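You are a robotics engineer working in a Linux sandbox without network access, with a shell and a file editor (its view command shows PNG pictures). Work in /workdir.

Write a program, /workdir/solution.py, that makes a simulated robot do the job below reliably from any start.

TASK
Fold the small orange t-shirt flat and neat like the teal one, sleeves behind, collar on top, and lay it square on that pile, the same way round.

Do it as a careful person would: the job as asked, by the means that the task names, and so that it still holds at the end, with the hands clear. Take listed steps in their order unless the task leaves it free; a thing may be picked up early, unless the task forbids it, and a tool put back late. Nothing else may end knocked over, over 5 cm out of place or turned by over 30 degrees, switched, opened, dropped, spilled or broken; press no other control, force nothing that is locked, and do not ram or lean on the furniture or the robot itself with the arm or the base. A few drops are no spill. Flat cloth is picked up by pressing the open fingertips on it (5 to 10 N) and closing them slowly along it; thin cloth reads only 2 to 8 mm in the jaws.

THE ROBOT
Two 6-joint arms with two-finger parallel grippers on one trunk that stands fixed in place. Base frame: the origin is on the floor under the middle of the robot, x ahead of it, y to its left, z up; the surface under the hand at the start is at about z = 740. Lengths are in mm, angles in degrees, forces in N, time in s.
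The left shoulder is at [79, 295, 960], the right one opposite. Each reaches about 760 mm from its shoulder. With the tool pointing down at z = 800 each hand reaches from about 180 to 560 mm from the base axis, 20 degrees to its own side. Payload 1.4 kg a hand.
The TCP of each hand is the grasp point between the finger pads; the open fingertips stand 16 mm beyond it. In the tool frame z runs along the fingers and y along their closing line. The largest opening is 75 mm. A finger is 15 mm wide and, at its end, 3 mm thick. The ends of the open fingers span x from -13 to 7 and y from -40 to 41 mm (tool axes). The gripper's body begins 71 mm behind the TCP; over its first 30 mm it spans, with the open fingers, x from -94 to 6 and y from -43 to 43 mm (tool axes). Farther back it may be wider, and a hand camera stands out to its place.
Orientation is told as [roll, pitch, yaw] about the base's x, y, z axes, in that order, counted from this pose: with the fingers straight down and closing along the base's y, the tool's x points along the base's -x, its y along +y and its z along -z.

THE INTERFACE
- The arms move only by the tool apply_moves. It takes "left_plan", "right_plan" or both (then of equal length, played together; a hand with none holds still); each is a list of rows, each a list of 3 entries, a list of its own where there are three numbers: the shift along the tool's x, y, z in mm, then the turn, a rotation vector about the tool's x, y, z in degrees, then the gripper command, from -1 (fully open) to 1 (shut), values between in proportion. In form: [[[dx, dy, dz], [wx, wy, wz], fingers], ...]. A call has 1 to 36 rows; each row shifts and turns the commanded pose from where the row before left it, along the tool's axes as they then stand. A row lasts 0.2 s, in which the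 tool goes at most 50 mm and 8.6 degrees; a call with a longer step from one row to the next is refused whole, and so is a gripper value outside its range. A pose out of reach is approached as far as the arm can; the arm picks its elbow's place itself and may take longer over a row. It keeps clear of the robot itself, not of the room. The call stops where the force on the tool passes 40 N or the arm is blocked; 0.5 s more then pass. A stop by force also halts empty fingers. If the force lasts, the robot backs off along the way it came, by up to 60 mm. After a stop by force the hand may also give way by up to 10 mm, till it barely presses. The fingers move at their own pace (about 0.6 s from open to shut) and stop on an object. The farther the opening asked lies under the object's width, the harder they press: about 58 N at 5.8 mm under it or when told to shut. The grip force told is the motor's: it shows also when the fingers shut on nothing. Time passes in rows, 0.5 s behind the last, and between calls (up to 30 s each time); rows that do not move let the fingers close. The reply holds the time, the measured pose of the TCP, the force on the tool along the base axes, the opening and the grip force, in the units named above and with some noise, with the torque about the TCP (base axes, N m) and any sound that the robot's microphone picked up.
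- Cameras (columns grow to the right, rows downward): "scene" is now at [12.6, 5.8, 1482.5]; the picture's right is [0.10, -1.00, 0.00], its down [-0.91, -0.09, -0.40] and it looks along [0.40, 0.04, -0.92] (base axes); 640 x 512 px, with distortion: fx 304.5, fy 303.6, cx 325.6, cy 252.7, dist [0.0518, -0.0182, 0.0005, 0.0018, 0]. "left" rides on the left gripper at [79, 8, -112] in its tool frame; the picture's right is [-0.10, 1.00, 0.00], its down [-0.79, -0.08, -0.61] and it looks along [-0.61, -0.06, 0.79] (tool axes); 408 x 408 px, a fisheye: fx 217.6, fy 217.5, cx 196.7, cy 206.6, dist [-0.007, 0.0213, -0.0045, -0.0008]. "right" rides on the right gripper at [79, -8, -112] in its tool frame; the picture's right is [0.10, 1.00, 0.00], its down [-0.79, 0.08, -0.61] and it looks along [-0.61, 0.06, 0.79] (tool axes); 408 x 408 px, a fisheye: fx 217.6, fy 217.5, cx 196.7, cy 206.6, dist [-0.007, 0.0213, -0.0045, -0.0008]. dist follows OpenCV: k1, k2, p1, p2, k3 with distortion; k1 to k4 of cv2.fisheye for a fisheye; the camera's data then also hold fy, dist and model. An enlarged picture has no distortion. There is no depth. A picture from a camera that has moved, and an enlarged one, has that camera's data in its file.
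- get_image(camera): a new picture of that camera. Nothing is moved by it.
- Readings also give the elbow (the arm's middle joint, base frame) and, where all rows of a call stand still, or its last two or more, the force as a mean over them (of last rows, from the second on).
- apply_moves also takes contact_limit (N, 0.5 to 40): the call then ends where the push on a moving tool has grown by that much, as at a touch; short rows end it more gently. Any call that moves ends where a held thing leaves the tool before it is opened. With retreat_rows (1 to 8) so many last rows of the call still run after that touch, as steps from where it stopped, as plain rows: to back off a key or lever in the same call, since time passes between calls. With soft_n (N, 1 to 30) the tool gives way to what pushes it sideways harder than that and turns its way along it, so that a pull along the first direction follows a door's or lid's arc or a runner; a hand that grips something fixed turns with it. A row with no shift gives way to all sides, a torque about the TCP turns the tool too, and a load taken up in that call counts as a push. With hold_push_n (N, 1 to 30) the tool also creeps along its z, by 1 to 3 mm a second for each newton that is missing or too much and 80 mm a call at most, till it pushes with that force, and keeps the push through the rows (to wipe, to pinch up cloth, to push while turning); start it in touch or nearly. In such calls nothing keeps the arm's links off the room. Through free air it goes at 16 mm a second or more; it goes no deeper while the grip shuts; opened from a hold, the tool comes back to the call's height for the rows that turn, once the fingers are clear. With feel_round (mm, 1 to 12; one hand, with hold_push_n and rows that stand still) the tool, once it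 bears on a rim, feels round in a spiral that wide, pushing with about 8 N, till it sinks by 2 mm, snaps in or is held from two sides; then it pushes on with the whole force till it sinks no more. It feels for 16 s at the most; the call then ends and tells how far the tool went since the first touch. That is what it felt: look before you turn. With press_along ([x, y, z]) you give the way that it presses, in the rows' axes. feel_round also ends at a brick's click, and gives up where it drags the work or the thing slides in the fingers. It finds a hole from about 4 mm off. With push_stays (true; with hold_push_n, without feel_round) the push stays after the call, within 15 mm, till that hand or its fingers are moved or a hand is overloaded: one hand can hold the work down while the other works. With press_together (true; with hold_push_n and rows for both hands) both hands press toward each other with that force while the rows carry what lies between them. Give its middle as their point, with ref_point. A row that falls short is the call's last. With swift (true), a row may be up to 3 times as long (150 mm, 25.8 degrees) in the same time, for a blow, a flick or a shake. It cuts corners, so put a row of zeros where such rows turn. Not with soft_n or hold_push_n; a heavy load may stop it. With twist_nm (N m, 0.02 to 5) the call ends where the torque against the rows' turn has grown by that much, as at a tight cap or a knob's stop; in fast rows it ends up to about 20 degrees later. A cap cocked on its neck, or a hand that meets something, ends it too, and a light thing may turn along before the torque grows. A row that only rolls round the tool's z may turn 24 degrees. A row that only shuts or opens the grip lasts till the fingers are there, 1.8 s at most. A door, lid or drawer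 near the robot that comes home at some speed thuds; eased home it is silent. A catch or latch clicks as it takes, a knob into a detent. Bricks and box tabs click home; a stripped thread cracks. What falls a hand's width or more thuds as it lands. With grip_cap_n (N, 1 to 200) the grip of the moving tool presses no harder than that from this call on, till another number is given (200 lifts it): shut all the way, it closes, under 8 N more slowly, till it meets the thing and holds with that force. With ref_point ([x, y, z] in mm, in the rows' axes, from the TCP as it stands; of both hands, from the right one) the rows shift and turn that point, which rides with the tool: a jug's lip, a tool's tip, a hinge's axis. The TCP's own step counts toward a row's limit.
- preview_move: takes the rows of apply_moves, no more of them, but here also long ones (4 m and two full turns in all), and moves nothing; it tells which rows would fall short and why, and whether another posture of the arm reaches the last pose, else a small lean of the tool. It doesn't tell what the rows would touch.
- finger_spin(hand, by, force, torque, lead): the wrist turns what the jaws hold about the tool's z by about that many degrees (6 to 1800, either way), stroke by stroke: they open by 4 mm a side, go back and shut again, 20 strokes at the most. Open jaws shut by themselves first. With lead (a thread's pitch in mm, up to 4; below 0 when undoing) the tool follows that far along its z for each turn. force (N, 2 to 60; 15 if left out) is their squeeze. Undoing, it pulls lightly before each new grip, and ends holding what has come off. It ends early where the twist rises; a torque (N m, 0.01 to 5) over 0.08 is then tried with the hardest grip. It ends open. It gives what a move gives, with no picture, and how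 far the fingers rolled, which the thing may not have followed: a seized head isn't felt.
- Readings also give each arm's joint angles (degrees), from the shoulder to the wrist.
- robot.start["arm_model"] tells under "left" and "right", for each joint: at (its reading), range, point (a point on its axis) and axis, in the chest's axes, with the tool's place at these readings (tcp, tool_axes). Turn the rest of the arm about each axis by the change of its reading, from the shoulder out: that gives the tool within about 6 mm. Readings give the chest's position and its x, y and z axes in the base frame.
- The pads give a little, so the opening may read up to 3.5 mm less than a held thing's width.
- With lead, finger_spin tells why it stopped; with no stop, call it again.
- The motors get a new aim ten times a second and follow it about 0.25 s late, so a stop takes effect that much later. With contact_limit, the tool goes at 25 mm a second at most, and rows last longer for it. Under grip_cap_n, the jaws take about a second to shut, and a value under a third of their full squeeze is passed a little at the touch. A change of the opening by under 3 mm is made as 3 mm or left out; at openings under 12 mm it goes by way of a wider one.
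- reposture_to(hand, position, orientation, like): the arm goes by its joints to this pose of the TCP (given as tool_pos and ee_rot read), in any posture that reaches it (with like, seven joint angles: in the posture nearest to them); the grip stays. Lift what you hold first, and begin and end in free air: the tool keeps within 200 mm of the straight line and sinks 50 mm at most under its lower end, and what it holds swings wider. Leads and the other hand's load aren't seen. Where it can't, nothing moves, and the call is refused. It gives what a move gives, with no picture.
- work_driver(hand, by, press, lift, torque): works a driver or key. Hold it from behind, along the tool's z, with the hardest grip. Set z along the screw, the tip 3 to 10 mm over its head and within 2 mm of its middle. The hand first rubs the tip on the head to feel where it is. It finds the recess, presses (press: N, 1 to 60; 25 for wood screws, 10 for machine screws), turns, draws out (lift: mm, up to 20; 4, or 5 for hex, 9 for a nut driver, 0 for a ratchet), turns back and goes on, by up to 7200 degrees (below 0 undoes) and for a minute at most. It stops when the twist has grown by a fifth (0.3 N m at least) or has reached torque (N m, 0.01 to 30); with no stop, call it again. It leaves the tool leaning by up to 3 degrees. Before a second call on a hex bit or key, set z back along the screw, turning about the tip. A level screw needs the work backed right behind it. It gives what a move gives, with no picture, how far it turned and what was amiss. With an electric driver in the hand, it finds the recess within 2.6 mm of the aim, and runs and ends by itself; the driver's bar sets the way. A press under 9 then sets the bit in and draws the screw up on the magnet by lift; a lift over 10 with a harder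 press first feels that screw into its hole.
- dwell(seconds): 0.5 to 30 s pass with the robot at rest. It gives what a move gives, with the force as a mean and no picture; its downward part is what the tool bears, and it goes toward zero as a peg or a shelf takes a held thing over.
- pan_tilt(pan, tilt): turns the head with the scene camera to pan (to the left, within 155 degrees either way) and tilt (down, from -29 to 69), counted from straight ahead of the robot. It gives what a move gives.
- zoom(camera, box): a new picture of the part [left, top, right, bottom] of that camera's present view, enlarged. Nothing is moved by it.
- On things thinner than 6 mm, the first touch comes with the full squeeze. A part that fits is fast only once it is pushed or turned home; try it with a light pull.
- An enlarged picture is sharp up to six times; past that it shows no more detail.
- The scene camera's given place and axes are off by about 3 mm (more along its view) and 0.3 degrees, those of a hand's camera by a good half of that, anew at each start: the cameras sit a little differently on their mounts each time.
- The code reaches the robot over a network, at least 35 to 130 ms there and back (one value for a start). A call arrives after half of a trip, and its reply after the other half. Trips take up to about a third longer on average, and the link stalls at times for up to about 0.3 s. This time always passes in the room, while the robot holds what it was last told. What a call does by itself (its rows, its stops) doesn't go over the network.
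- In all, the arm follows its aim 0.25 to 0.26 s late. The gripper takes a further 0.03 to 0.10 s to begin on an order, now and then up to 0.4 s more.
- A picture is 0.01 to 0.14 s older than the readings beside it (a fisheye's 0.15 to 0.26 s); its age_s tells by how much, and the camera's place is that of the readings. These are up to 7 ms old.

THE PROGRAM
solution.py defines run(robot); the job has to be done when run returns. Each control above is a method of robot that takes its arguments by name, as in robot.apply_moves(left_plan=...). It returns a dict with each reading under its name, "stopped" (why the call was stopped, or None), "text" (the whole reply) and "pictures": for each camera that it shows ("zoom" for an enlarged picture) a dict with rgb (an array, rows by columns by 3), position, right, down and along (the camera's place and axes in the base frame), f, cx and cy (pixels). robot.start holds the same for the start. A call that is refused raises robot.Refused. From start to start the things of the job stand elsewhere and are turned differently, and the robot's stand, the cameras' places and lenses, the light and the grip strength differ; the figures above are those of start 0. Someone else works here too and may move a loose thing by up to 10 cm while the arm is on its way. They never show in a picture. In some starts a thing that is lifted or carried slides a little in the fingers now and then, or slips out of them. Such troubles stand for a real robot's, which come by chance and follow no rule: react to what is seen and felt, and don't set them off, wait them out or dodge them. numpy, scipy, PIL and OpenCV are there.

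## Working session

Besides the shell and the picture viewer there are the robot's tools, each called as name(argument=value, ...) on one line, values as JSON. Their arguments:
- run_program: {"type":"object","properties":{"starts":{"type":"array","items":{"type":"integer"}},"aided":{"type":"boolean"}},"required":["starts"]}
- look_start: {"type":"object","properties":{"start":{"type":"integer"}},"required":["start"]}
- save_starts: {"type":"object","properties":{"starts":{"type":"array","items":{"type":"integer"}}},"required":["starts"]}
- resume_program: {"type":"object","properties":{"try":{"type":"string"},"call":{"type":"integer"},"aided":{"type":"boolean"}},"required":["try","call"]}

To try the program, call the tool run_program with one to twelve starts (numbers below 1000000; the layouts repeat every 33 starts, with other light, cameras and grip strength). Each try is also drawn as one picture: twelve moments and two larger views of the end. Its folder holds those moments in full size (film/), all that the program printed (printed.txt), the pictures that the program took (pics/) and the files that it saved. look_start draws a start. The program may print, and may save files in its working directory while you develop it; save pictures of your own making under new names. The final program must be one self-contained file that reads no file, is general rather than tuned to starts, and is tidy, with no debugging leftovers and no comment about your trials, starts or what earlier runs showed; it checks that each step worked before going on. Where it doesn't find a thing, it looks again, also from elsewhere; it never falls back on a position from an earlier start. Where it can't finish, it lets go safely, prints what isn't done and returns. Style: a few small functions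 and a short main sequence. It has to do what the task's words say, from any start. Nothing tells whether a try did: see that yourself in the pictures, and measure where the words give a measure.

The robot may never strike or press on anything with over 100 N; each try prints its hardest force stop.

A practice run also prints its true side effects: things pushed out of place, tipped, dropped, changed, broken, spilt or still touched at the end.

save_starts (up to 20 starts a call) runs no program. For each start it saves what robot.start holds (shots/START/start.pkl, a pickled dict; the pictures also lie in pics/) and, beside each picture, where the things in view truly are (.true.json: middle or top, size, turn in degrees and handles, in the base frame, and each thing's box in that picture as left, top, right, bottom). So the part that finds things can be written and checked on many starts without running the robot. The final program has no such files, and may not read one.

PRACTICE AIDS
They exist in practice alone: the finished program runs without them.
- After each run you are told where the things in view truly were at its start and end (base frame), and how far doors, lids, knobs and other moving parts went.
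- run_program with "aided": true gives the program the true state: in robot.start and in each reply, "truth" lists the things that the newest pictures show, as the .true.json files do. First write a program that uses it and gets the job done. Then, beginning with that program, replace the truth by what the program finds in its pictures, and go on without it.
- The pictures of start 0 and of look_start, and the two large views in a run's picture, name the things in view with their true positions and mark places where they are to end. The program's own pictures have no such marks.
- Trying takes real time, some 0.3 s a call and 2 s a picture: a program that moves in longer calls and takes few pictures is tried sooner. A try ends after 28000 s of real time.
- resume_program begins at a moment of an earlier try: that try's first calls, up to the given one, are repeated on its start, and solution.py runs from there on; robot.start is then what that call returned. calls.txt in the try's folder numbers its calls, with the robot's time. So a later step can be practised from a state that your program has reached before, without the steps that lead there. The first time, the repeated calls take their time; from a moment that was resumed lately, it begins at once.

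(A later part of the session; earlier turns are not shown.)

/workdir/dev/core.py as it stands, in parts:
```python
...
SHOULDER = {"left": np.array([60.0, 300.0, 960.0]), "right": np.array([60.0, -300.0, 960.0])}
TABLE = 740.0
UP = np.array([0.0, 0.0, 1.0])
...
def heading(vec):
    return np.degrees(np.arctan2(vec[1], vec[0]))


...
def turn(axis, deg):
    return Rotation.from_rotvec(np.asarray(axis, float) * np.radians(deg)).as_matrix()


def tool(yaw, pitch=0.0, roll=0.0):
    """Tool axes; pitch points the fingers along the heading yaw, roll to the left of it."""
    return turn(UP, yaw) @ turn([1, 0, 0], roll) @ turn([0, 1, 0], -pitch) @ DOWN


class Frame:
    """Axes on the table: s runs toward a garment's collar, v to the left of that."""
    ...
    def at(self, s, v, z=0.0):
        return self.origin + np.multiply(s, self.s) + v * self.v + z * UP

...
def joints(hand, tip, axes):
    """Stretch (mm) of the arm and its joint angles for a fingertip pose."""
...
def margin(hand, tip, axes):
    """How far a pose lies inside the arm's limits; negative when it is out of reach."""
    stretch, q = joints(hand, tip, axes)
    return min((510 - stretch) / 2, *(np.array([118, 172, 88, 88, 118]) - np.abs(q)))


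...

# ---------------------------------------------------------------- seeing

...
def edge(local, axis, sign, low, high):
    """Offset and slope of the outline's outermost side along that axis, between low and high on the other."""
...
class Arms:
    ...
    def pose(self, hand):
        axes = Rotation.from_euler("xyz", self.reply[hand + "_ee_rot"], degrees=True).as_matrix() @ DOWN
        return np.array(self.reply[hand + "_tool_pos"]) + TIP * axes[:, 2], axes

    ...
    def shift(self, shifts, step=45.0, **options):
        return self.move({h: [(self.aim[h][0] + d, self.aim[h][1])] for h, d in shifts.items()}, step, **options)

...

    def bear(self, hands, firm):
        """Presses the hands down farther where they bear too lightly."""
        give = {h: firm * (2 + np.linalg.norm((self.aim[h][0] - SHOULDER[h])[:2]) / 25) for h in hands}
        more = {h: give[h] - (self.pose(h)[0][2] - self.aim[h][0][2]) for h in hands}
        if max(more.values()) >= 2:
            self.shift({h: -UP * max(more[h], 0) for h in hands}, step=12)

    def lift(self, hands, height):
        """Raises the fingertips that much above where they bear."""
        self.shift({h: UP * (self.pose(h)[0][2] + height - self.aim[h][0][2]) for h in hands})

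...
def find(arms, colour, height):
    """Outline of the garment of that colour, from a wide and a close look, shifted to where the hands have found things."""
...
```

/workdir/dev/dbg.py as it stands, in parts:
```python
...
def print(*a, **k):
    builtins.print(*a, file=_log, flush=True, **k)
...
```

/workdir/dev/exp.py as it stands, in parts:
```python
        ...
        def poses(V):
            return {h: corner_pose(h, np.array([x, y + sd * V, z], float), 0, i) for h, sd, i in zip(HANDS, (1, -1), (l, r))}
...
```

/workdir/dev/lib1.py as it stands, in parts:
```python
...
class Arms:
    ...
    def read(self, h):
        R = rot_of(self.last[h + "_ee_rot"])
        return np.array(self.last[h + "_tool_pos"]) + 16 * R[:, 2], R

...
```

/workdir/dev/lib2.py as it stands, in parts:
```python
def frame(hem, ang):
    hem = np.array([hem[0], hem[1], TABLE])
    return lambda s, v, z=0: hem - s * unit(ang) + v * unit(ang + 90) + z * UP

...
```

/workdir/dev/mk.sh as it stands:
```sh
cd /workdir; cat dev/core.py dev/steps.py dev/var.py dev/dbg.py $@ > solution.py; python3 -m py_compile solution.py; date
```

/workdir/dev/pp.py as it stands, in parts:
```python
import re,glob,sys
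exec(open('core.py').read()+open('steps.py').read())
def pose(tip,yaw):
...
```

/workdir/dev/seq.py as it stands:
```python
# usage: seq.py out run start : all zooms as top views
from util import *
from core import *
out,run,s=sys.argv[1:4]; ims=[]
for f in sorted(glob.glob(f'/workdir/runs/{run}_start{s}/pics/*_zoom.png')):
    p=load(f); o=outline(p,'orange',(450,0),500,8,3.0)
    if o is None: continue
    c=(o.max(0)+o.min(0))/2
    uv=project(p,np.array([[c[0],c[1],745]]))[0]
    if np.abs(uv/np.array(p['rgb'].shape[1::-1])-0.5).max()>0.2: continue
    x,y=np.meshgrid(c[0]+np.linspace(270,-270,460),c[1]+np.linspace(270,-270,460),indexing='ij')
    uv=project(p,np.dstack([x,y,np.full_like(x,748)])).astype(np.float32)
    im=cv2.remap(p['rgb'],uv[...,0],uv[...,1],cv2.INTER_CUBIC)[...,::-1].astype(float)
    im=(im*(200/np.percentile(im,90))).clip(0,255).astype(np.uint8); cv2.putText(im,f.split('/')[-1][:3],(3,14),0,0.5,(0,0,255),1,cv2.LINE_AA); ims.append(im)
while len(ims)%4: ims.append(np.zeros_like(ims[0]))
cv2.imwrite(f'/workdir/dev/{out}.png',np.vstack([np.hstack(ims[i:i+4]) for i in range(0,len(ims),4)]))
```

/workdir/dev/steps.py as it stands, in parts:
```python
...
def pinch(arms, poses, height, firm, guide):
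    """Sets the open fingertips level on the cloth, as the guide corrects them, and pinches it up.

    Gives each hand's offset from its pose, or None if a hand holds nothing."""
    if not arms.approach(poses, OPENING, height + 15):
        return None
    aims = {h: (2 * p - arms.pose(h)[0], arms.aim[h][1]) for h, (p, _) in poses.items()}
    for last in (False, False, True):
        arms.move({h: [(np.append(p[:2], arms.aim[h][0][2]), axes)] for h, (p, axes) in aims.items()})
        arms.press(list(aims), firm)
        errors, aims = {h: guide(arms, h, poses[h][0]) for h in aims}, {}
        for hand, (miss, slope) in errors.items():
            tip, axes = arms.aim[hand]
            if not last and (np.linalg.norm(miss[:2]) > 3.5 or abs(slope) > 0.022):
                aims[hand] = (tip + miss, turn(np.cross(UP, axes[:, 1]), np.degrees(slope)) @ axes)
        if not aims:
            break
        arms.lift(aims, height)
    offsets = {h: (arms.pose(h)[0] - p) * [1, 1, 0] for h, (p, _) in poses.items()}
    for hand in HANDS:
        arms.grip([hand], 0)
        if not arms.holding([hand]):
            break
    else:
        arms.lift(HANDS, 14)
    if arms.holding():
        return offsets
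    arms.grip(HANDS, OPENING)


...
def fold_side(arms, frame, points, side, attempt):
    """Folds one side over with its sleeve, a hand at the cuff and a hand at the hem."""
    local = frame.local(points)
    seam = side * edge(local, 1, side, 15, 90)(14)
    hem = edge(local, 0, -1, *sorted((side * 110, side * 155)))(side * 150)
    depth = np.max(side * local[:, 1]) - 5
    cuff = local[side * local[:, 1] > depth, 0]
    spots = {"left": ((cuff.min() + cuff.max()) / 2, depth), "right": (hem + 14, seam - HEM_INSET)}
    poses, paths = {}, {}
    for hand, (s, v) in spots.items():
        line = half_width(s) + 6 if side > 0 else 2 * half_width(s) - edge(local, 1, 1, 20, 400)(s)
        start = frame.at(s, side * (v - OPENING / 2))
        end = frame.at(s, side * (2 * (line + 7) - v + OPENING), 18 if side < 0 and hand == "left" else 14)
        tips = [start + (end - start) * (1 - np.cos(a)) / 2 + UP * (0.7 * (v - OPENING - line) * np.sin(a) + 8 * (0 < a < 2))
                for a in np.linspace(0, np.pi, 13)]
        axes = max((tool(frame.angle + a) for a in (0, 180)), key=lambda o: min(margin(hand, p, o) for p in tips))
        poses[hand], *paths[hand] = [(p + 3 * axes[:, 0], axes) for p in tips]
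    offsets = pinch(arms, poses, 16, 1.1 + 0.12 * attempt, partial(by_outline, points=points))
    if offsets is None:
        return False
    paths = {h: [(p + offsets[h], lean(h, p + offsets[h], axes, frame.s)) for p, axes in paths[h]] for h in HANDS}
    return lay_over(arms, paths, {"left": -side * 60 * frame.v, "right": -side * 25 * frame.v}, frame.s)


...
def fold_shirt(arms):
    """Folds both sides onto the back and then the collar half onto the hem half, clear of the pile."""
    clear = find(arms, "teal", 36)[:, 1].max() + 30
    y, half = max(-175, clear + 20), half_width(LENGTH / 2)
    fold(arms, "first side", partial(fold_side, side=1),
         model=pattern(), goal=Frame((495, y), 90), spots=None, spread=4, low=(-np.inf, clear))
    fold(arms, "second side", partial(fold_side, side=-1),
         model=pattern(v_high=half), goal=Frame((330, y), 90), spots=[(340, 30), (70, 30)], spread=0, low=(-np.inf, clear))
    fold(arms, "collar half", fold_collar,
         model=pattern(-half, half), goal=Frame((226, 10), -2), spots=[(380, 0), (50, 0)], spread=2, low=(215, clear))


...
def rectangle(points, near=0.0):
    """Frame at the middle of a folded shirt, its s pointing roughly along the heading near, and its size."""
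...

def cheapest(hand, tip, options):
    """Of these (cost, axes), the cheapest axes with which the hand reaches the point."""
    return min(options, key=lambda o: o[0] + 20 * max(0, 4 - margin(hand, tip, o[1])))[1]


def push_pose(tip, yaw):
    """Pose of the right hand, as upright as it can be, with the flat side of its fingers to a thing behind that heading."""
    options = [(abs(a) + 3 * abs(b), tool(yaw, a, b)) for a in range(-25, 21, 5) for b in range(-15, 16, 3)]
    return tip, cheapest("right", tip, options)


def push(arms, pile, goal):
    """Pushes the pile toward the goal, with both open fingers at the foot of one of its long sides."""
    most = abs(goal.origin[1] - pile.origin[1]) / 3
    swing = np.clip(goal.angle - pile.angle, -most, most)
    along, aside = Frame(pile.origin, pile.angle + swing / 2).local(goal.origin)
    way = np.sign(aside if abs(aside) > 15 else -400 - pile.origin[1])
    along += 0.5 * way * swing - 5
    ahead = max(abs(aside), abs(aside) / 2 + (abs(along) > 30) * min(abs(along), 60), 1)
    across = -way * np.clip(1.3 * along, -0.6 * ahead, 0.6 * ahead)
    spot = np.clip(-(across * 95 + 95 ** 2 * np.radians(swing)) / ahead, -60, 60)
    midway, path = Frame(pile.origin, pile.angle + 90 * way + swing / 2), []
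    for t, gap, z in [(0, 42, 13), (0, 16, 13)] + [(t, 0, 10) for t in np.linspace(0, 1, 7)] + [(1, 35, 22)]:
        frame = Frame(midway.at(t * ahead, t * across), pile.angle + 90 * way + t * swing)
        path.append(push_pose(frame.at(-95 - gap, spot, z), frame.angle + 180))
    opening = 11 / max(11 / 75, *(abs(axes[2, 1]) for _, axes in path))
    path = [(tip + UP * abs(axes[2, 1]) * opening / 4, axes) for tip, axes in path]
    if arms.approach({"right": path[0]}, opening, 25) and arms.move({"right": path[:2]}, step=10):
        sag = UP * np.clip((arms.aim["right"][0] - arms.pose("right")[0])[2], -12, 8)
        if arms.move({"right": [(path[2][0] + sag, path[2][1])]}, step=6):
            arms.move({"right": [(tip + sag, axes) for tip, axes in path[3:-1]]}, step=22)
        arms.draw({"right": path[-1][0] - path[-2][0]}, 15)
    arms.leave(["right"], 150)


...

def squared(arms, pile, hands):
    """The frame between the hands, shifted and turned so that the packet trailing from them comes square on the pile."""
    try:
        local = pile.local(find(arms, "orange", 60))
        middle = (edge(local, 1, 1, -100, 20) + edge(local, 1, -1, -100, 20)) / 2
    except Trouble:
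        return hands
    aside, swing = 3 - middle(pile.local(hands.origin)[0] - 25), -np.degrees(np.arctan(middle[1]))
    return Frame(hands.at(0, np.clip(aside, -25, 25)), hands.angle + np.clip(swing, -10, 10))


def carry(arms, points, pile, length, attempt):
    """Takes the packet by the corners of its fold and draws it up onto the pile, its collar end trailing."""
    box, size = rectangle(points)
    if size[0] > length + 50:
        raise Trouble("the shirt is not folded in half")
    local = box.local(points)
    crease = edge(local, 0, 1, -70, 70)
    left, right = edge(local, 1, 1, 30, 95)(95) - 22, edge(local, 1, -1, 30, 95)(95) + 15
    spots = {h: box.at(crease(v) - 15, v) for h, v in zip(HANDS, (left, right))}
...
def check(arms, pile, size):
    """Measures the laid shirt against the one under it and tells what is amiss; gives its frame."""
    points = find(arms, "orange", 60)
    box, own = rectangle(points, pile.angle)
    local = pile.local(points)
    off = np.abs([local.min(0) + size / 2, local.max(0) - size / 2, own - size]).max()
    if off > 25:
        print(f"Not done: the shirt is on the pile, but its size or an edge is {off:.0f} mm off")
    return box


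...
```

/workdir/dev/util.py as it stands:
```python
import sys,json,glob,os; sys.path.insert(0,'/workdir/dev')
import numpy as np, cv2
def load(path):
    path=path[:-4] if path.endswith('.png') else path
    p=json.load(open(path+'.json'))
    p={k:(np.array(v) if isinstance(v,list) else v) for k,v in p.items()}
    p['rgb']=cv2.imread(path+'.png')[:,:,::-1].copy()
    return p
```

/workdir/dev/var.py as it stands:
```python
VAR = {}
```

View /workdir/dev/o2.png

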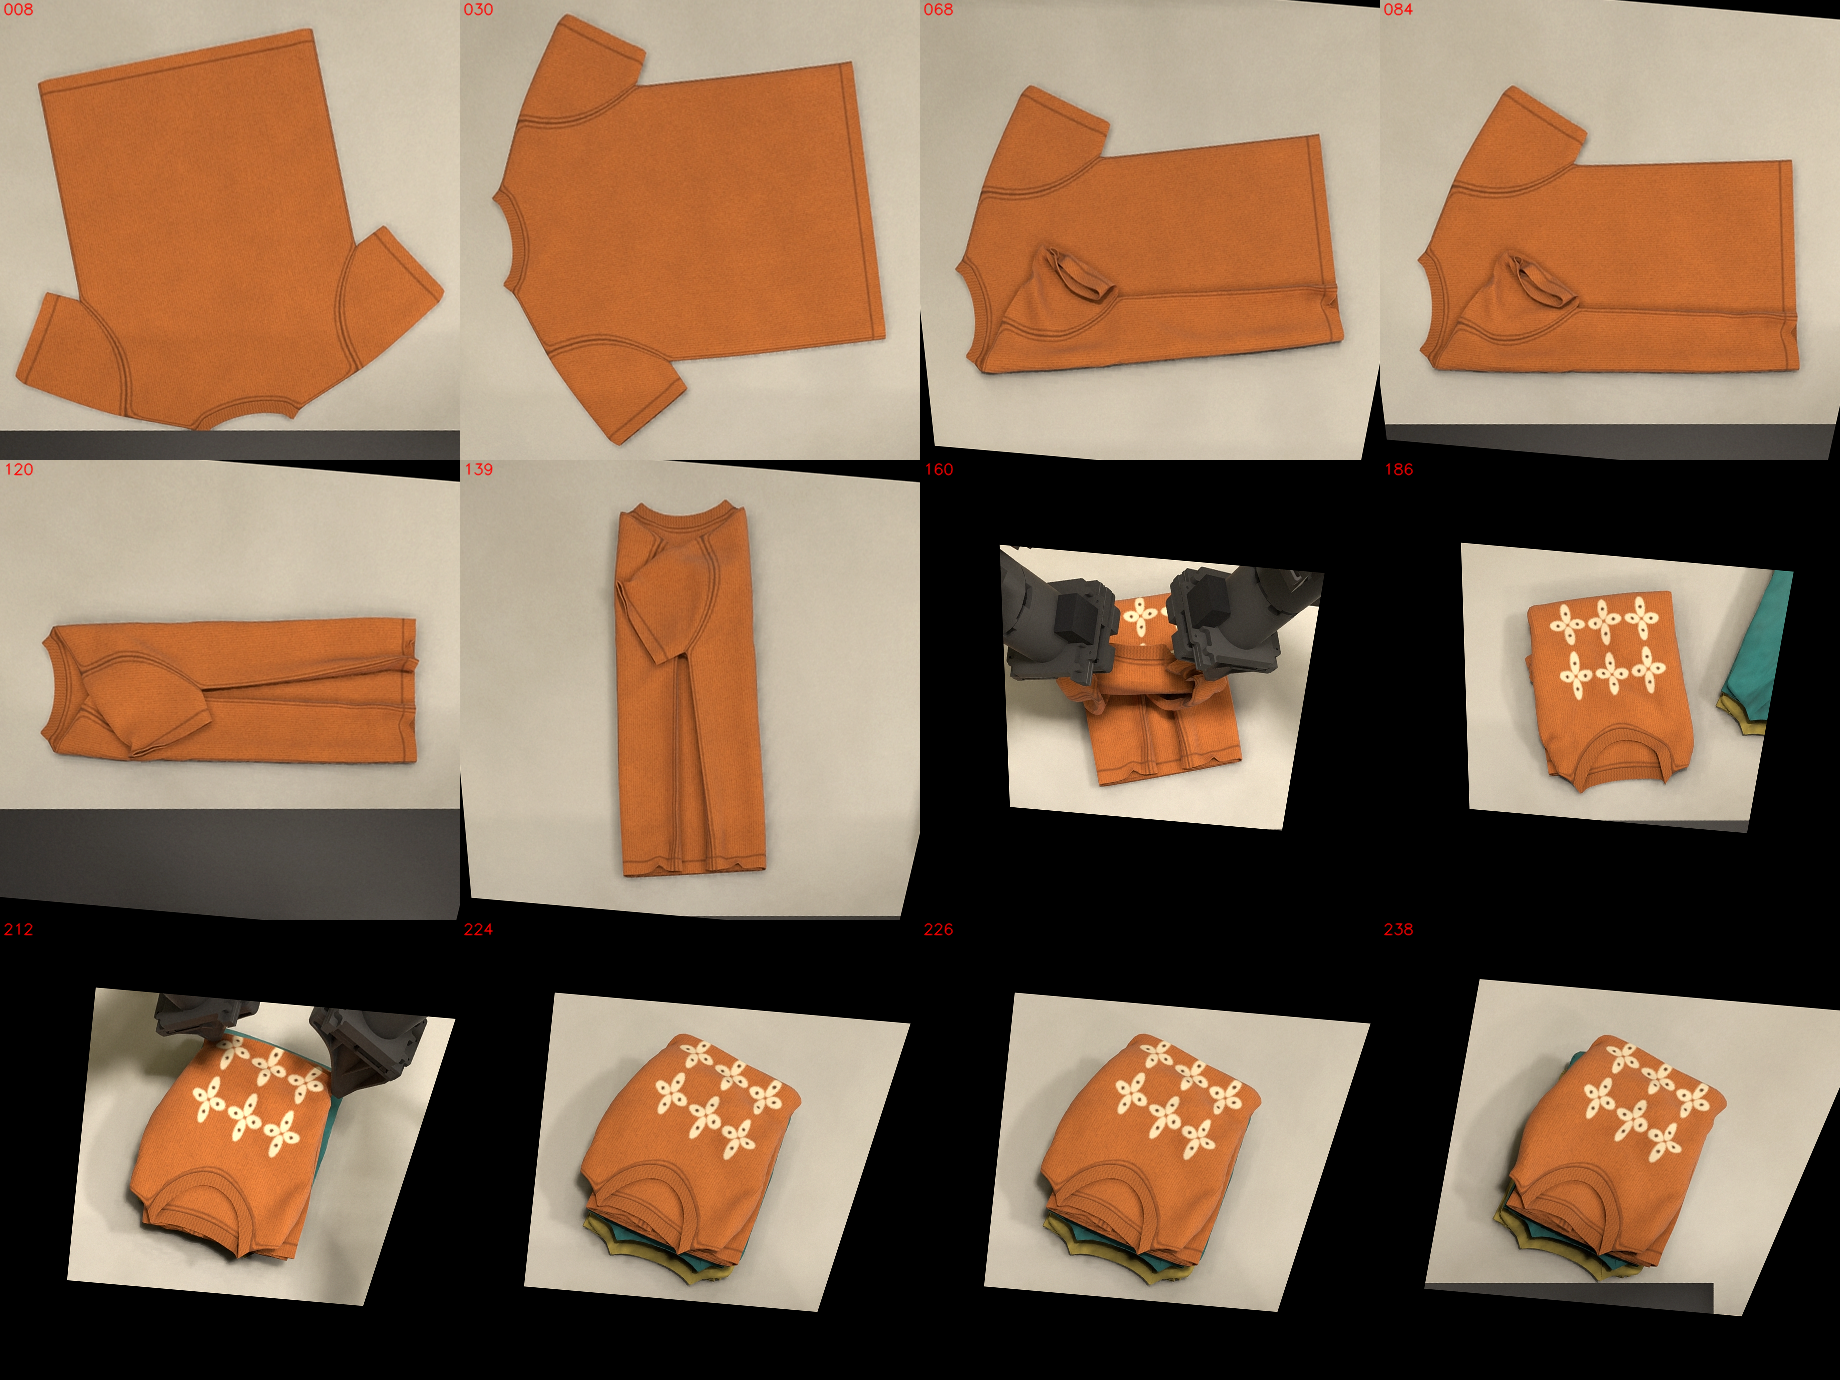

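```bash
cd /workdir/dev; python3 seq.py o2 075 236; python3 seq.py o3 075 242; grep -v "^pressed" ../runs/075_start242/log.txt | cut -c1-180 | sed -n 8,30p
```

```text
lifted [1.9 8.2] t=112/0 | l [538 152 743] e[ -8   0 -11] F[ 0  0 -1] w2.4 | r [ 465 -163  748] e[-7 -4 -9] F[1 0 0] w3.6
over t=115/0 | l [294 147 761] e[ 5 -1  3] F[0 0 1] w2.4 | r [ 404 -159  756] e[ 1 -1  2] F[2 0 0] w3.6
frame [ 338. -181.] 89.9 gap 3.9 v+ [84. 79.] v- [-84. -79.] ext [  2. -83.] [443.  84.]
frame [232.   1.] 1.6 gap 4.5 v+ [82. 79.] v- [-81. -79.] ext [  3. -82.] [444.  82.]
lifted failed w1.6 w3.0
frame [246.   4.] 0.4 gap 5.4 v+ [82. 80.] v- [-82. -81.] ext [  5. -83.] [429.  83.]
lifted [2.  7.3] t=190/0 | l [638  70 752] e[-4 -3 -9] F[ 1  0 -1] w3.2 | r [639 -45 757] e[ -3   1 -11] F[ 0  1 -1] w3.6
trim [  4. -15.] turn 4.6
over t=196/0 | l [303  51 772] e[ 4 -6  7] F[1 0 2] w3.2 | r [311 -58 773] e[2 5 8] F[0 1 2] w3.6
push [ 335. -450.] 18.8 goal [ 390. -250.] -16
beside t=218/0 | r [ 316 -558  750] e[-1 -2 -2] F[ 2 -2 -1] w75.0
pushed t=220/0 | r [ 303 -329  754] e[ 0 -1  2] F[ 1 -1 -2] w75.0
teal [ 372. -245.] -22.1 [220. 181.]
packet [352.   1.] 10.2 [230. 184.]
lifted failed w0.0 w32.0
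teal [ 372. -245.] -22.1 [220. 181.]
packet [350.  -1.] 10.5 [223. 186.]
lifted [2.  7.3] t=265/0 | l [432  70 759] e[ 1 -3 -4] F[ 1 -1 -1] w2.8 | r [442 -55 756] e[-1  1 -6] F[0 1 0] w5.6
hover t=274/0 | l [ 456 -211  824] e[-8 -2  6] F[ 3 -4  0] w2.4 | r [ 407 -334  820] e[-4  1  1] F[-3  1 -1] w5.6
squared [ 0. -4.] turn -3.5 edges [array([91., 95.]), array([-98., -88.])] tail -144.0
down t=276/0 | l [ 485 -225  803] e[-7  0 -8] F[-1  1  0] w2.4 | r [ 429 -344  800] e[-3  3  3] F[-1  1  0] w5.6
LAID [-1.  5.] -0.7 [223. 193.] [-112.  -91.] [111. 101.]
push [ 373. -239.] -22.9 goal [ 332. -446.] 10
```

View /workdir/dev/o2.png

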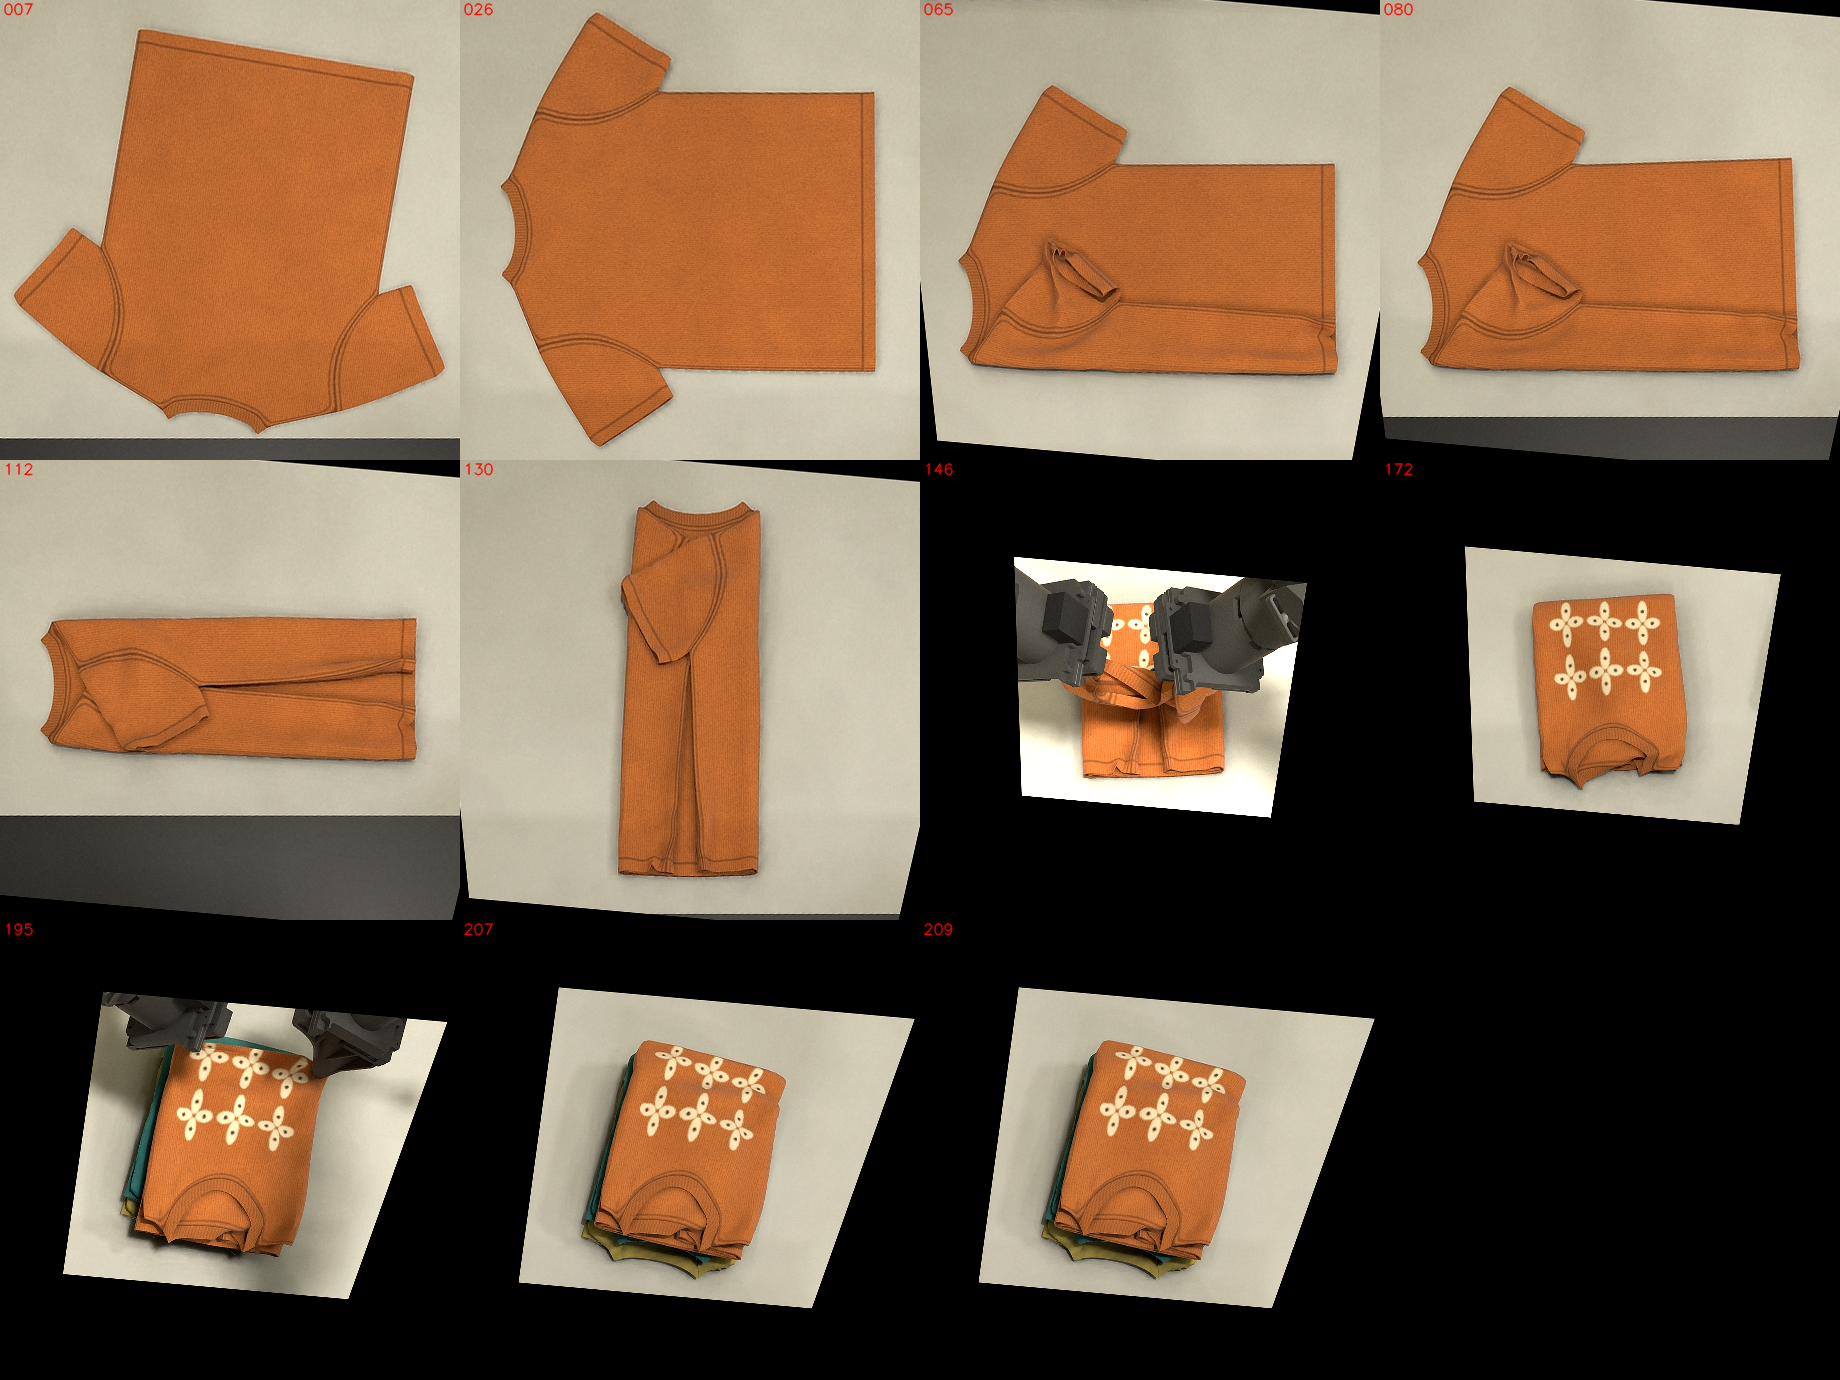

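```bash
cd /workdir/dev; cat > sq.py <<'E'
import sys,glob,re,numpy as np
R=[]
for run in sys.argv[1].split(','):
  for d in sorted(glob.glob(f'/workdir/runs/{run}_start*')):
    t=open(d+'/log.txt').read()
    a=re.findall(r'^squared.*',t,re.M); b=re.findall(r'^LAID.*',t,re.M)
    if not a or not b: continue
    n=[float(x) for x in re.findall(r'-?\d+\.?\d*',a[-1])]; m=[float(x) for x in re.findall(r'-?\d+\.?\d*',b[-1])]
    m0,m1=(n[3]+n[5])/2,(n[4]+n[6])/2; a0=np.degrees(np.arctan((m1-m0)/120)); c=m0+(m1-m0)*75/120
    R.append([n[1],n[2],c,a0,m[1],m[2]]); print(d[-12:],np.round(R[-1],1),m[5:])
R=np.array(R); A=np.c_[R[:,:2],np.ones(len(R))]
for name,y in (('dv',R[:,4]-R[:,2]),('da',R[:,5]-R[:,3])):
    k=np.linalg.lstsq(A,y,rcond=None)[0]; print(name,k.round(2),'rms',(A@k-y).std().round(2))
print('sd before',R[:,2:4].std(0).round(1),'after',R[:,4:].mean(0).round(1),R[:,4:].std(0).round(1))
E
python3 sq.py 075
python3 - <<'E'
exec(open('/workdir/dev/core.py').read())
for x,y in ((330,-175),(322,-150),(320,-140)):
    F=Frame((x,y),90)
    for tilt in (0,-4,-7):
        p=F.at(337,-230,15); ax=turn([0,1,0],-tilt)@tool(90)
        print(x,y,tilt,p.round(),[ (round(joints('left',p,turn([0,1,0],k*tilt)@tool(a))[0]),round(margin('left',p,turn([0,1,0],k*tilt)@tool(a)))) for a in (90,270) for k in (1,-1)], 'end',[round(margin('left',F.at(337,100,14),tool(a))) for a in (90,270)], 'right',[round(margin('right',F.at(14,v,14),tool(a))) for a in (90,270) for v in (-150,-30)])
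E
```

```text
075_start213 [ 2.   1.7  3.3 -1.7  4.   1.1] [-116.0, -93.0, 108.0, 99.0]
075_start226 [-15.   -2.9  12.8   2.9  15.   -7.8] [-110.0, -82.0, 117.0, 117.0]
075_start235 [-11.   -1.5  11.2   1.7   7.   -1.9] [-116.0, -88.0, 110.0, 105.0]
075_start236 [ 4.  -3.5 -6.8  3.6 -0.   1.2] [-110.0, -90.0, 106.0, 87.0]
075_start237 [ 1.  -0.8  0.8  1.   4.   2.1] [-110.0, -92.0, 112.0, 98.0]
075_start242 [-4.  -3.5  0.9  3.3  5.  -0.7] [-112.0, -91.0, 111.0, 101.0]
075_start244 [-7.  -4.8  1.8  4.8  6.  -3.3] [-116.0, -82.0, 121.0, 97.0]
075_start245 [-4.  -2.8  2.2  2.9  6.  -1.3] [-115.0, -87.0, 110.0, 96.0]
075_start247 [ 7.   1.1 -2.1 -1.2  0.   2.9] [-113.0, -90.0, 110.0, 91.0]
075_start251 [-1.   1.1  5.9 -1.2  6.  -1. ] [-114.0, -91.0, 110.0, 102.0]
075_start253 [ 4.  -1.3 -2.8  1.   4.  -0.8] [-114.0, -98.0, 106.0, 107.0]
dv [ 0.39 -1.24  1.61] rms 1.53
da [0.37 1.12 0.15] rms 1.23
sd before [5.5 2.1] after [ 5.2 -0.9] [3.8 2.8]
330 -175 0 [560. 162. 755.] [(492, 9), (492, 9), (515, -2), (515, -2)] end [-1, 32] right [35, 54, 15, 10]
330 -175 -4 [560. 162. 755.] [(474, 17), (509, 1), (498, 6), (531, -11)] end [-1, 32] right [35, 54, 15, 10]
330 -175 -7 [560. 162. 755.] [(461, 17), (522, -6), (485, 12), (544, -17)] end [-1, 32] right [35, 54, 15, 10]
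322 -150 0 [552. 187. 755.] [(480, 15), (480, 15), (499, 5), (499, 5)] end [5, 26] right [33, 53, 12, 6]
322 -150 -4 [552. 187. 755.] [(462, 20), (497, 6), (482, 14), (516, -3)] end [5, 26] right [33, 53, 12, 6]
322 -150 -7 [552. 187. 755.] [(449, 20), (510, 0), (469, 20), (529, -9)] end [5, 26] right [33, 53, 12, 6]
320 -140 0 [550. 197. 755.] [(476, 17), (476, 17), (494, 8), (494, 8)] end [8, 25] right [31, 53, 10, 4]
320 -140 -4 [550. 197. 755.] [(459, 21), (494, 8), (477, 16), (511, -1)] end [8, 25] right [31, 53, 10, 4]
320 -140 -7 [550. 197. 755.] [(445, 21), (507, 1), (464, 23), (524, -7)] end [8, 25] right [31, 53, 10, 4]
```

```bash
cd /workdir/dev; cp core.py core_075.py; cp steps.py steps_075.py
python3 - <<'E'
c=open('core.py').read()
old=c[c.index("    def bear("):c.index("    def lift(")]
new='''    def bear(self, hands, firm):
        """Presses the hands down farther where they bear too lightly."""
        give = {h: firm * (2 + np.linalg.norm((self.aim[h][0] - SHOULDER[h])[:2]) / 25) for h in hands}
        more = {h: self.aim[h][0][2] - max(self.pose(h)[0][2] - give[h], TABLE - 38) for h in hands}
        if max(more.values()) >= 2:
            self.shift({h: -UP * max(more[h], 0) for h in hands}, step=12)

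'''
c=c.replace(old,new)
s=open('steps.py').read()
ch=s[s.index("def cheapest("):s.index("def push_pose(")]
s=s.replace(ch,"")
c=c.replace('''# ---------------------------------------------------------------- seeing''',ch+'''# ---------------------------------------------------------------- seeing''')
s=s.replace('''                aims[hand] = (tip + miss, turn(np.cross(UP, axes[:, 1]), np.degrees(slope)) @ axes)
''','''                levelled = [turn(np.cross(UP, axes[:, 1]), np.degrees(slope) * share) @ axes for share in (1, 0.7, 0.4, 0)]
                aims[hand] = (tip + miss, cheapest(hand, poses[hand][0] + miss + height * UP, enumerate(levelled)))
''')
s=s.replace('''        axes = max((tool(frame.angle + a) for a in (0, 180)), key=lambda o: min(margin(hand, p, o) for p in tips))
''','''        axes = max((tool(frame.angle + a) for a in (0, 180)),
                   key=lambda o: min(margin(hand, start, o) - 7, *(margin(hand, p, o) for p in tips)))
''')
s=s.replace("max(-175, clear + 20)","max(-155, clear + 20)").replace("goal=Frame((330, y), 90)","goal=Frame((323, y), 90)")
s=s.replace('''    """Pose of the right hand, as upright as it can be, with the flat side of its fingers to a thing behind that heading."""
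    options = [(abs(a) + 3 * abs(b),''','''    """Pose of the right hand with the flat side of its fingers to a thing behind that heading, their tips leading."""
    options = [(abs(a + 10) + 3 * abs(b),''')
s=s.replace("[(0, 42, 13), (0, 16, 13)] + [(t, 0, 10) for t","[(0, 42, 13), (0, 16, 13)] + [(t, 0, 8) for t")
old=s[s.index("def squared("):s.index("def carry(")]
new='''def squared(arms, pile, hands):
    """The frame between the hands, shifted to centre the front of the trailing packet and turned to centre its tail."""
    try:
        local = pile.local(find(arms, "orange", 60))
        off = (edge(local, 1, 1, -100, 20) + edge(local, 1, -1, -100, 20)) / 2 - 3
    except Trouble:
        return hands
    return Frame(hands.at(0, np.clip(-1.15 * off(40), -25, 25)), hands.angle + np.clip(0.35 * off(-85), -8, 8))


'''
s=s.replace(old,new)
s=s.replace('''    points = find(arms, "orange", 60)
    box, own = rectangle(points, pile.angle)''','''    points = find(arms, "orange", 54)
    box, own = rectangle(points, pile.angle)''')
open('core.py','w').write(c); open('steps.py','w').write(s)
E
python3 - <<'E'
exec(open('/workdir/dev/core.py').read())
# which yaw is chosen, old and new rule
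for name,x,side in (('first',495,1),('second',323,-1)):
  for y in (-175,-155,-115):
   for dx,da in ((0,0),(20,0),(-20,0),(0,5),(0,-5)):
    F=Frame((x+dx,y),90+da); out=[]
    for hand,(s,v) in {'left':(337,250),'right':(14,162)}.items():
        line=88; start=F.at(s,side*(v-16)); end=F.at(s,side*(2*(line+7)-v+33),14)
        tips=[start+(end-start)*(1-np.cos(a))/2+UP*(0.7*(v-33-line)*np.sin(a)+8*(0<a<2)) for a in np.linspace(0,np.pi,13)]
        m=[(round(margin(hand,start,tool(F.angle+a))),round(min(margin(hand,p,tool(F.angle+a)) for p in tips))) for a in (0,180)]
        out.append((m,int(m[1][1]>m[0][1]),int(min(m[1][0]-7,m[1][1])>min(m[0][0]-7,m[0][1]))))
    print(name,y,dx,da,out)
E
```

```text
first -175 0 0 [([(3, 3), (37, 15)], 1, 1), ([(56, 43), (10, 10)], 0, 0)]
first -175 20 0 [([(5, 5), (41, 6)], 1, 1), ([(56, 41), (11, 11)], 0, 0)]
first -175 -20 0 [([(0, 0), (33, 25)], 1, 1), ([(51, 46), (8, 8)], 0, 0)]
first -175 0 5 [([(-12, -12), (36, 28)], 1, 1), ([(53, 45), (17, 17)], 0, 0)]
first -175 0 -5 [([(15, 11), (39, 3)], 0, 0), ([(57, 42), (2, 2)], 0, 0)]
first -155 0 0 [([(8, 8), (34, 19)], 1, 1), ([(57, 42), (6, 6)], 0, 0)]
first -155 20 0 [([(9, 9), (38, 10)], 1, 1), ([(54, 39), (8, 8)], 0, 0)]
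first -155 -20 0 [([(6, 6), (30, 28)], 1, 1), ([(54, 45), (5, 5)], 0, 0)]
first -155 0 5 [([(-7, -7), (33, 31)], 1, 1), ([(56, 43), (14, 14)], 0, 0)]
first -155 0 -5 [([(20, 13), (36, 6)], 0, 0), ([(55, 41), (-1, -1)], 0, 0)]
first -115 0 0 [([(18, 18), (28, 25)], 1, 1), ([(53, 39), (0, 0)], 0, 0)]
first -115 20 0 [([(19, 19), (32, 15)], 0, 1), ([(51, 32), (1, 1)], 0, 0)]
first -115 -20 0 [([(16, 16), (24, 24)], 1, 1), ([(55, 41), (-2, -2)], 0, 0)]
first -115 0 5 [([(5, 5), (26, 26)], 1, 1), ([(55, 40), (7, 7)], 0, 0)]
first -115 0 -5 [([(28, 15), (32, 12)], 0, 0), ([(51, 37), (-7, -7)], 0, 0)]
second -175 0 0 [([(11, 6), (0, 0)], 0, 0), ([(40, 39), (15, 12)], 0, 0)]
second -175 20 0 [([(2, 2), (-10, -10)], 0, 0), ([(31, 31), (15, 13)], 0, 0)]
second -175 -20 0 [([(17, 4), (9, 9)], 1, 0), ([(45, 42), (14, 11)], 0, 0)]
second -175 0 5 [([(14, -3), (15, 15)], 1, 1), ([(40, 39), (18, 16)], 0, 0)]
second -175 0 -5 [([(-7, -7), (-16, -16)], 0, 0), ([(41, 39), (11, 7)], 0, 0)]
second -155 0 0 [([(13, 11), (3, 3)], 0, 0), ([(36, 36), (12, 8)], 0, 0)]
second -155 20 0 [([(3, 3), (-6, -6)], 0, 0), ([(27, 27), (13, 9)], 0, 0)]
second -155 -20 0 [([(19, 9), (12, 12)], 1, 0), ([(43, 40), (11, 7)], 0, 0)]
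second -155 0 5 [([(16, 2), (18, 18)], 1, 1), ([(36, 36), (16, 13)], 0, 0)]
second -155 0 -5 [([(-5, -5), (-12, -12)], 0, 0), ([(37, 37), (9, 4)], 0, 0)]
second -115 0 0 [([(15, 15), (8, 8)], 0, 0), ([(26, 26), (7, 2)], 0, 0)]
second -115 20 0 [([(5, 5), (-1, -1)], 0, 0), ([(18, 18), (8, 4)], 0, 0)]
second -115 -20 0 [([(24, 19), (18, 18)], 0, 0), ([(35, 35), (6, 1)], 0, 0)]
second -115 0 5 [([(21, 12), (24, 24)], 1, 1), ([(26, 25), (11, 7)], 0, 0)]
second -115 0 -5 [([(-2, -2), (-6, -6)], 0, 0), ([(28, 28), (4, -2)], 0, 0)]
```

```bash
cd /workdir/dev; python3 - <<'E'
import glob,re,numpy as np
exec(open('core.py').read())
R=[];R1=[]
for d in sorted(sum((glob.glob(f'/workdir/runs/{r}_start*') for r in ('063','064','065','072','075')),[])):
    try: L=open(d+'/log.txt').read().split('\n')
    except: continue
    st=0
    for i,l in enumerate(L[:-1]):
        if l.startswith('over'): st+=1
        if l.startswith('frame') and L[i+1].startswith('pressed') and st<2:
            n=[float(x) for x in re.findall(r'-?\d+\.?\d*',l)[:3]]; F=Frame(n[:2],n[2])
            (R if st else R1).append(n+[F.at(337,-234)[0]])
for r in (R1,R):
    r=np.array(r); print(len(r)); print(np.percentile(r,[0,5,25,50,75,95,100],axis=0).round())
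E
grep -h "^pressed {'left'" ../runs/0{64,65,72,75}_*/log.txt | awk -F'[][]' '{split($2,a,","); if (a[3]+0!=0) print a[3]+0}' | sort -n | tr '\n' ' '
```

```text
61
[[ 482. -191.   88.  703.]
 [ 497. -182.   90.  708.]
 [ 503. -174.   92.  725.]
 [ 507. -172.   92.  728.]
 [ 516. -167.   94.  733.]
 [ 531. -118.   96.  739.]
 [ 533. -107.   96.  752.]]
61
[[ 319. -183.   88.  553.]
 [ 322. -180.   89.  555.]
 [ 328. -178.   90.  557.]
 [ 330. -177.   91.  560.]
 [ 332. -174.   91.  562.]
 [ 335. -137.   92.  566.]
 [ 338. -116.   92.  576.]]
-10 -6.8 -4.9 -4.7 -4.7 -4.6 -3.6 -3.1 -3 -2.9 -2.1 -2.1 -2.1 -2 -2 -1.8 -1.6 -1.4 -1.3 -1.3 -1 -1 -1 -0.9 -0.9 -0.8 -0.8 -0.7 -0.6 -0.6 -0.6 -0.6 -0.6 -0.6 -0.5 -0.5 -0.5 -0.5 -0.5 -0.5 -0.4 -0.4 -0.4 -0.4 -0.4 -0.3 -0.3 -0.3 -0.3 -0.3 -0.3 -0.2 -0.2 -0.2 -0.2 -0.2 -0.2 -0.2 -0.2 -0.2 -0.2 -0.2 -0.1 -0.1 -0.1 -0.1 -0.1 -0.1 -0.1 -0.1 -0.1 -0.1 -0.1 0.1 0.1 0.1 0.1 0.1 0.1 0.1 0.1 0.1 0.1 0.1 0.1 0.2 0.2 0.2 0.2 0.2 0.2 0.2 0.2 0.2 0.2 0.2 0.2 0.2 0.2 0.2 0.2 0.2 0.2 0.2 0.2 0.3 0.3 0.3 0.3 0.3 0.3 0.3 0.3 0.3 0.3 0.3 0.3 0.3 0.4 0.4 0.4 0.4 0.4 0.4 0.4 0.4 0.4 0.5 0.5 0.5 0.5 0.5 0.5 0.6 0.6 0.6 0.6 0.6 0.6 0.6 0.6 0.7 0.7 0.7 0.7 0.7 0.7 0.7 0.7 0.8 0.8 0.8 0.8 0.8 0.8 0.8 0.8 0.8 0.9 0.9 1 1 1 1 1 1.1 1.1 1.1 1.1 1.1 1.2 1.2 1.2 1.2 1.3 1.3 1.3 1.4 1.4 1.4 1.5 1.6 1.7 1.7 1.7 1.7 1.9 2 2.1 2.1 2.2 2.3 2.4 2.5 2.6 2.8 2.8 2.8 3 3 3 3 3.1 3.7 4.5 4.8 5.1 5.2 5.4 6.5 9.3 13.1 
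```

```bash
cd /workdir; bash dev/mk.sh; python3 dev/mock.py | tail -14
```

```text
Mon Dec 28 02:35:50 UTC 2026
beside t=0/0 | r [ 432 -496  748] e[0 0 0] F[0 0 0] w75.0
pushed t=0/0 | r [ 408 -405  748] e[0 0 0] F[0 0 0] w75.0
teal [ 400. -300.] 8.0 [219. 189.]
packet [350.  10.] 6.0 [228. 180.]
lifted [0. 0.] t=0/0 | l [441  90 756] e[0 0 0] F[0 0 0] w3 | r [457 -57 756] e[0 0 0] F[0 0 0] w3
hover t=0/0 | l [ 459 -214  818] e[0 0 0] F[0 0 0] w3 | r [ 481 -367  819] e[0 0 0] F[0 0 0] w3
squared [-0.  1.] turn 3.4 edges [array([110.,  99.]), array([-82., -92.])] tail -142.0
down t=0/0 | l [ 481 -210  804] e[0 0 0] F[0 0 0] w3 | r [ 512 -361  797] e[0 0 0] F[0 0 0] w3
LAID [0. 0.] -0.0 [222. 190.] [-111.  -95.] [111.  95.]
push [ 400. -300.] 8.0 goal [ 413. -403.] 10
beside t=0/0 | r [ 395 -205  748] e[0 0 0] F[0 0 0] w75.0
pushed t=0/0 | r [ 397 -309  748] e[0 0 0] F[0 0 0] w75.0
orange [ 412. -410.] 10.0 [222. 190.]
```

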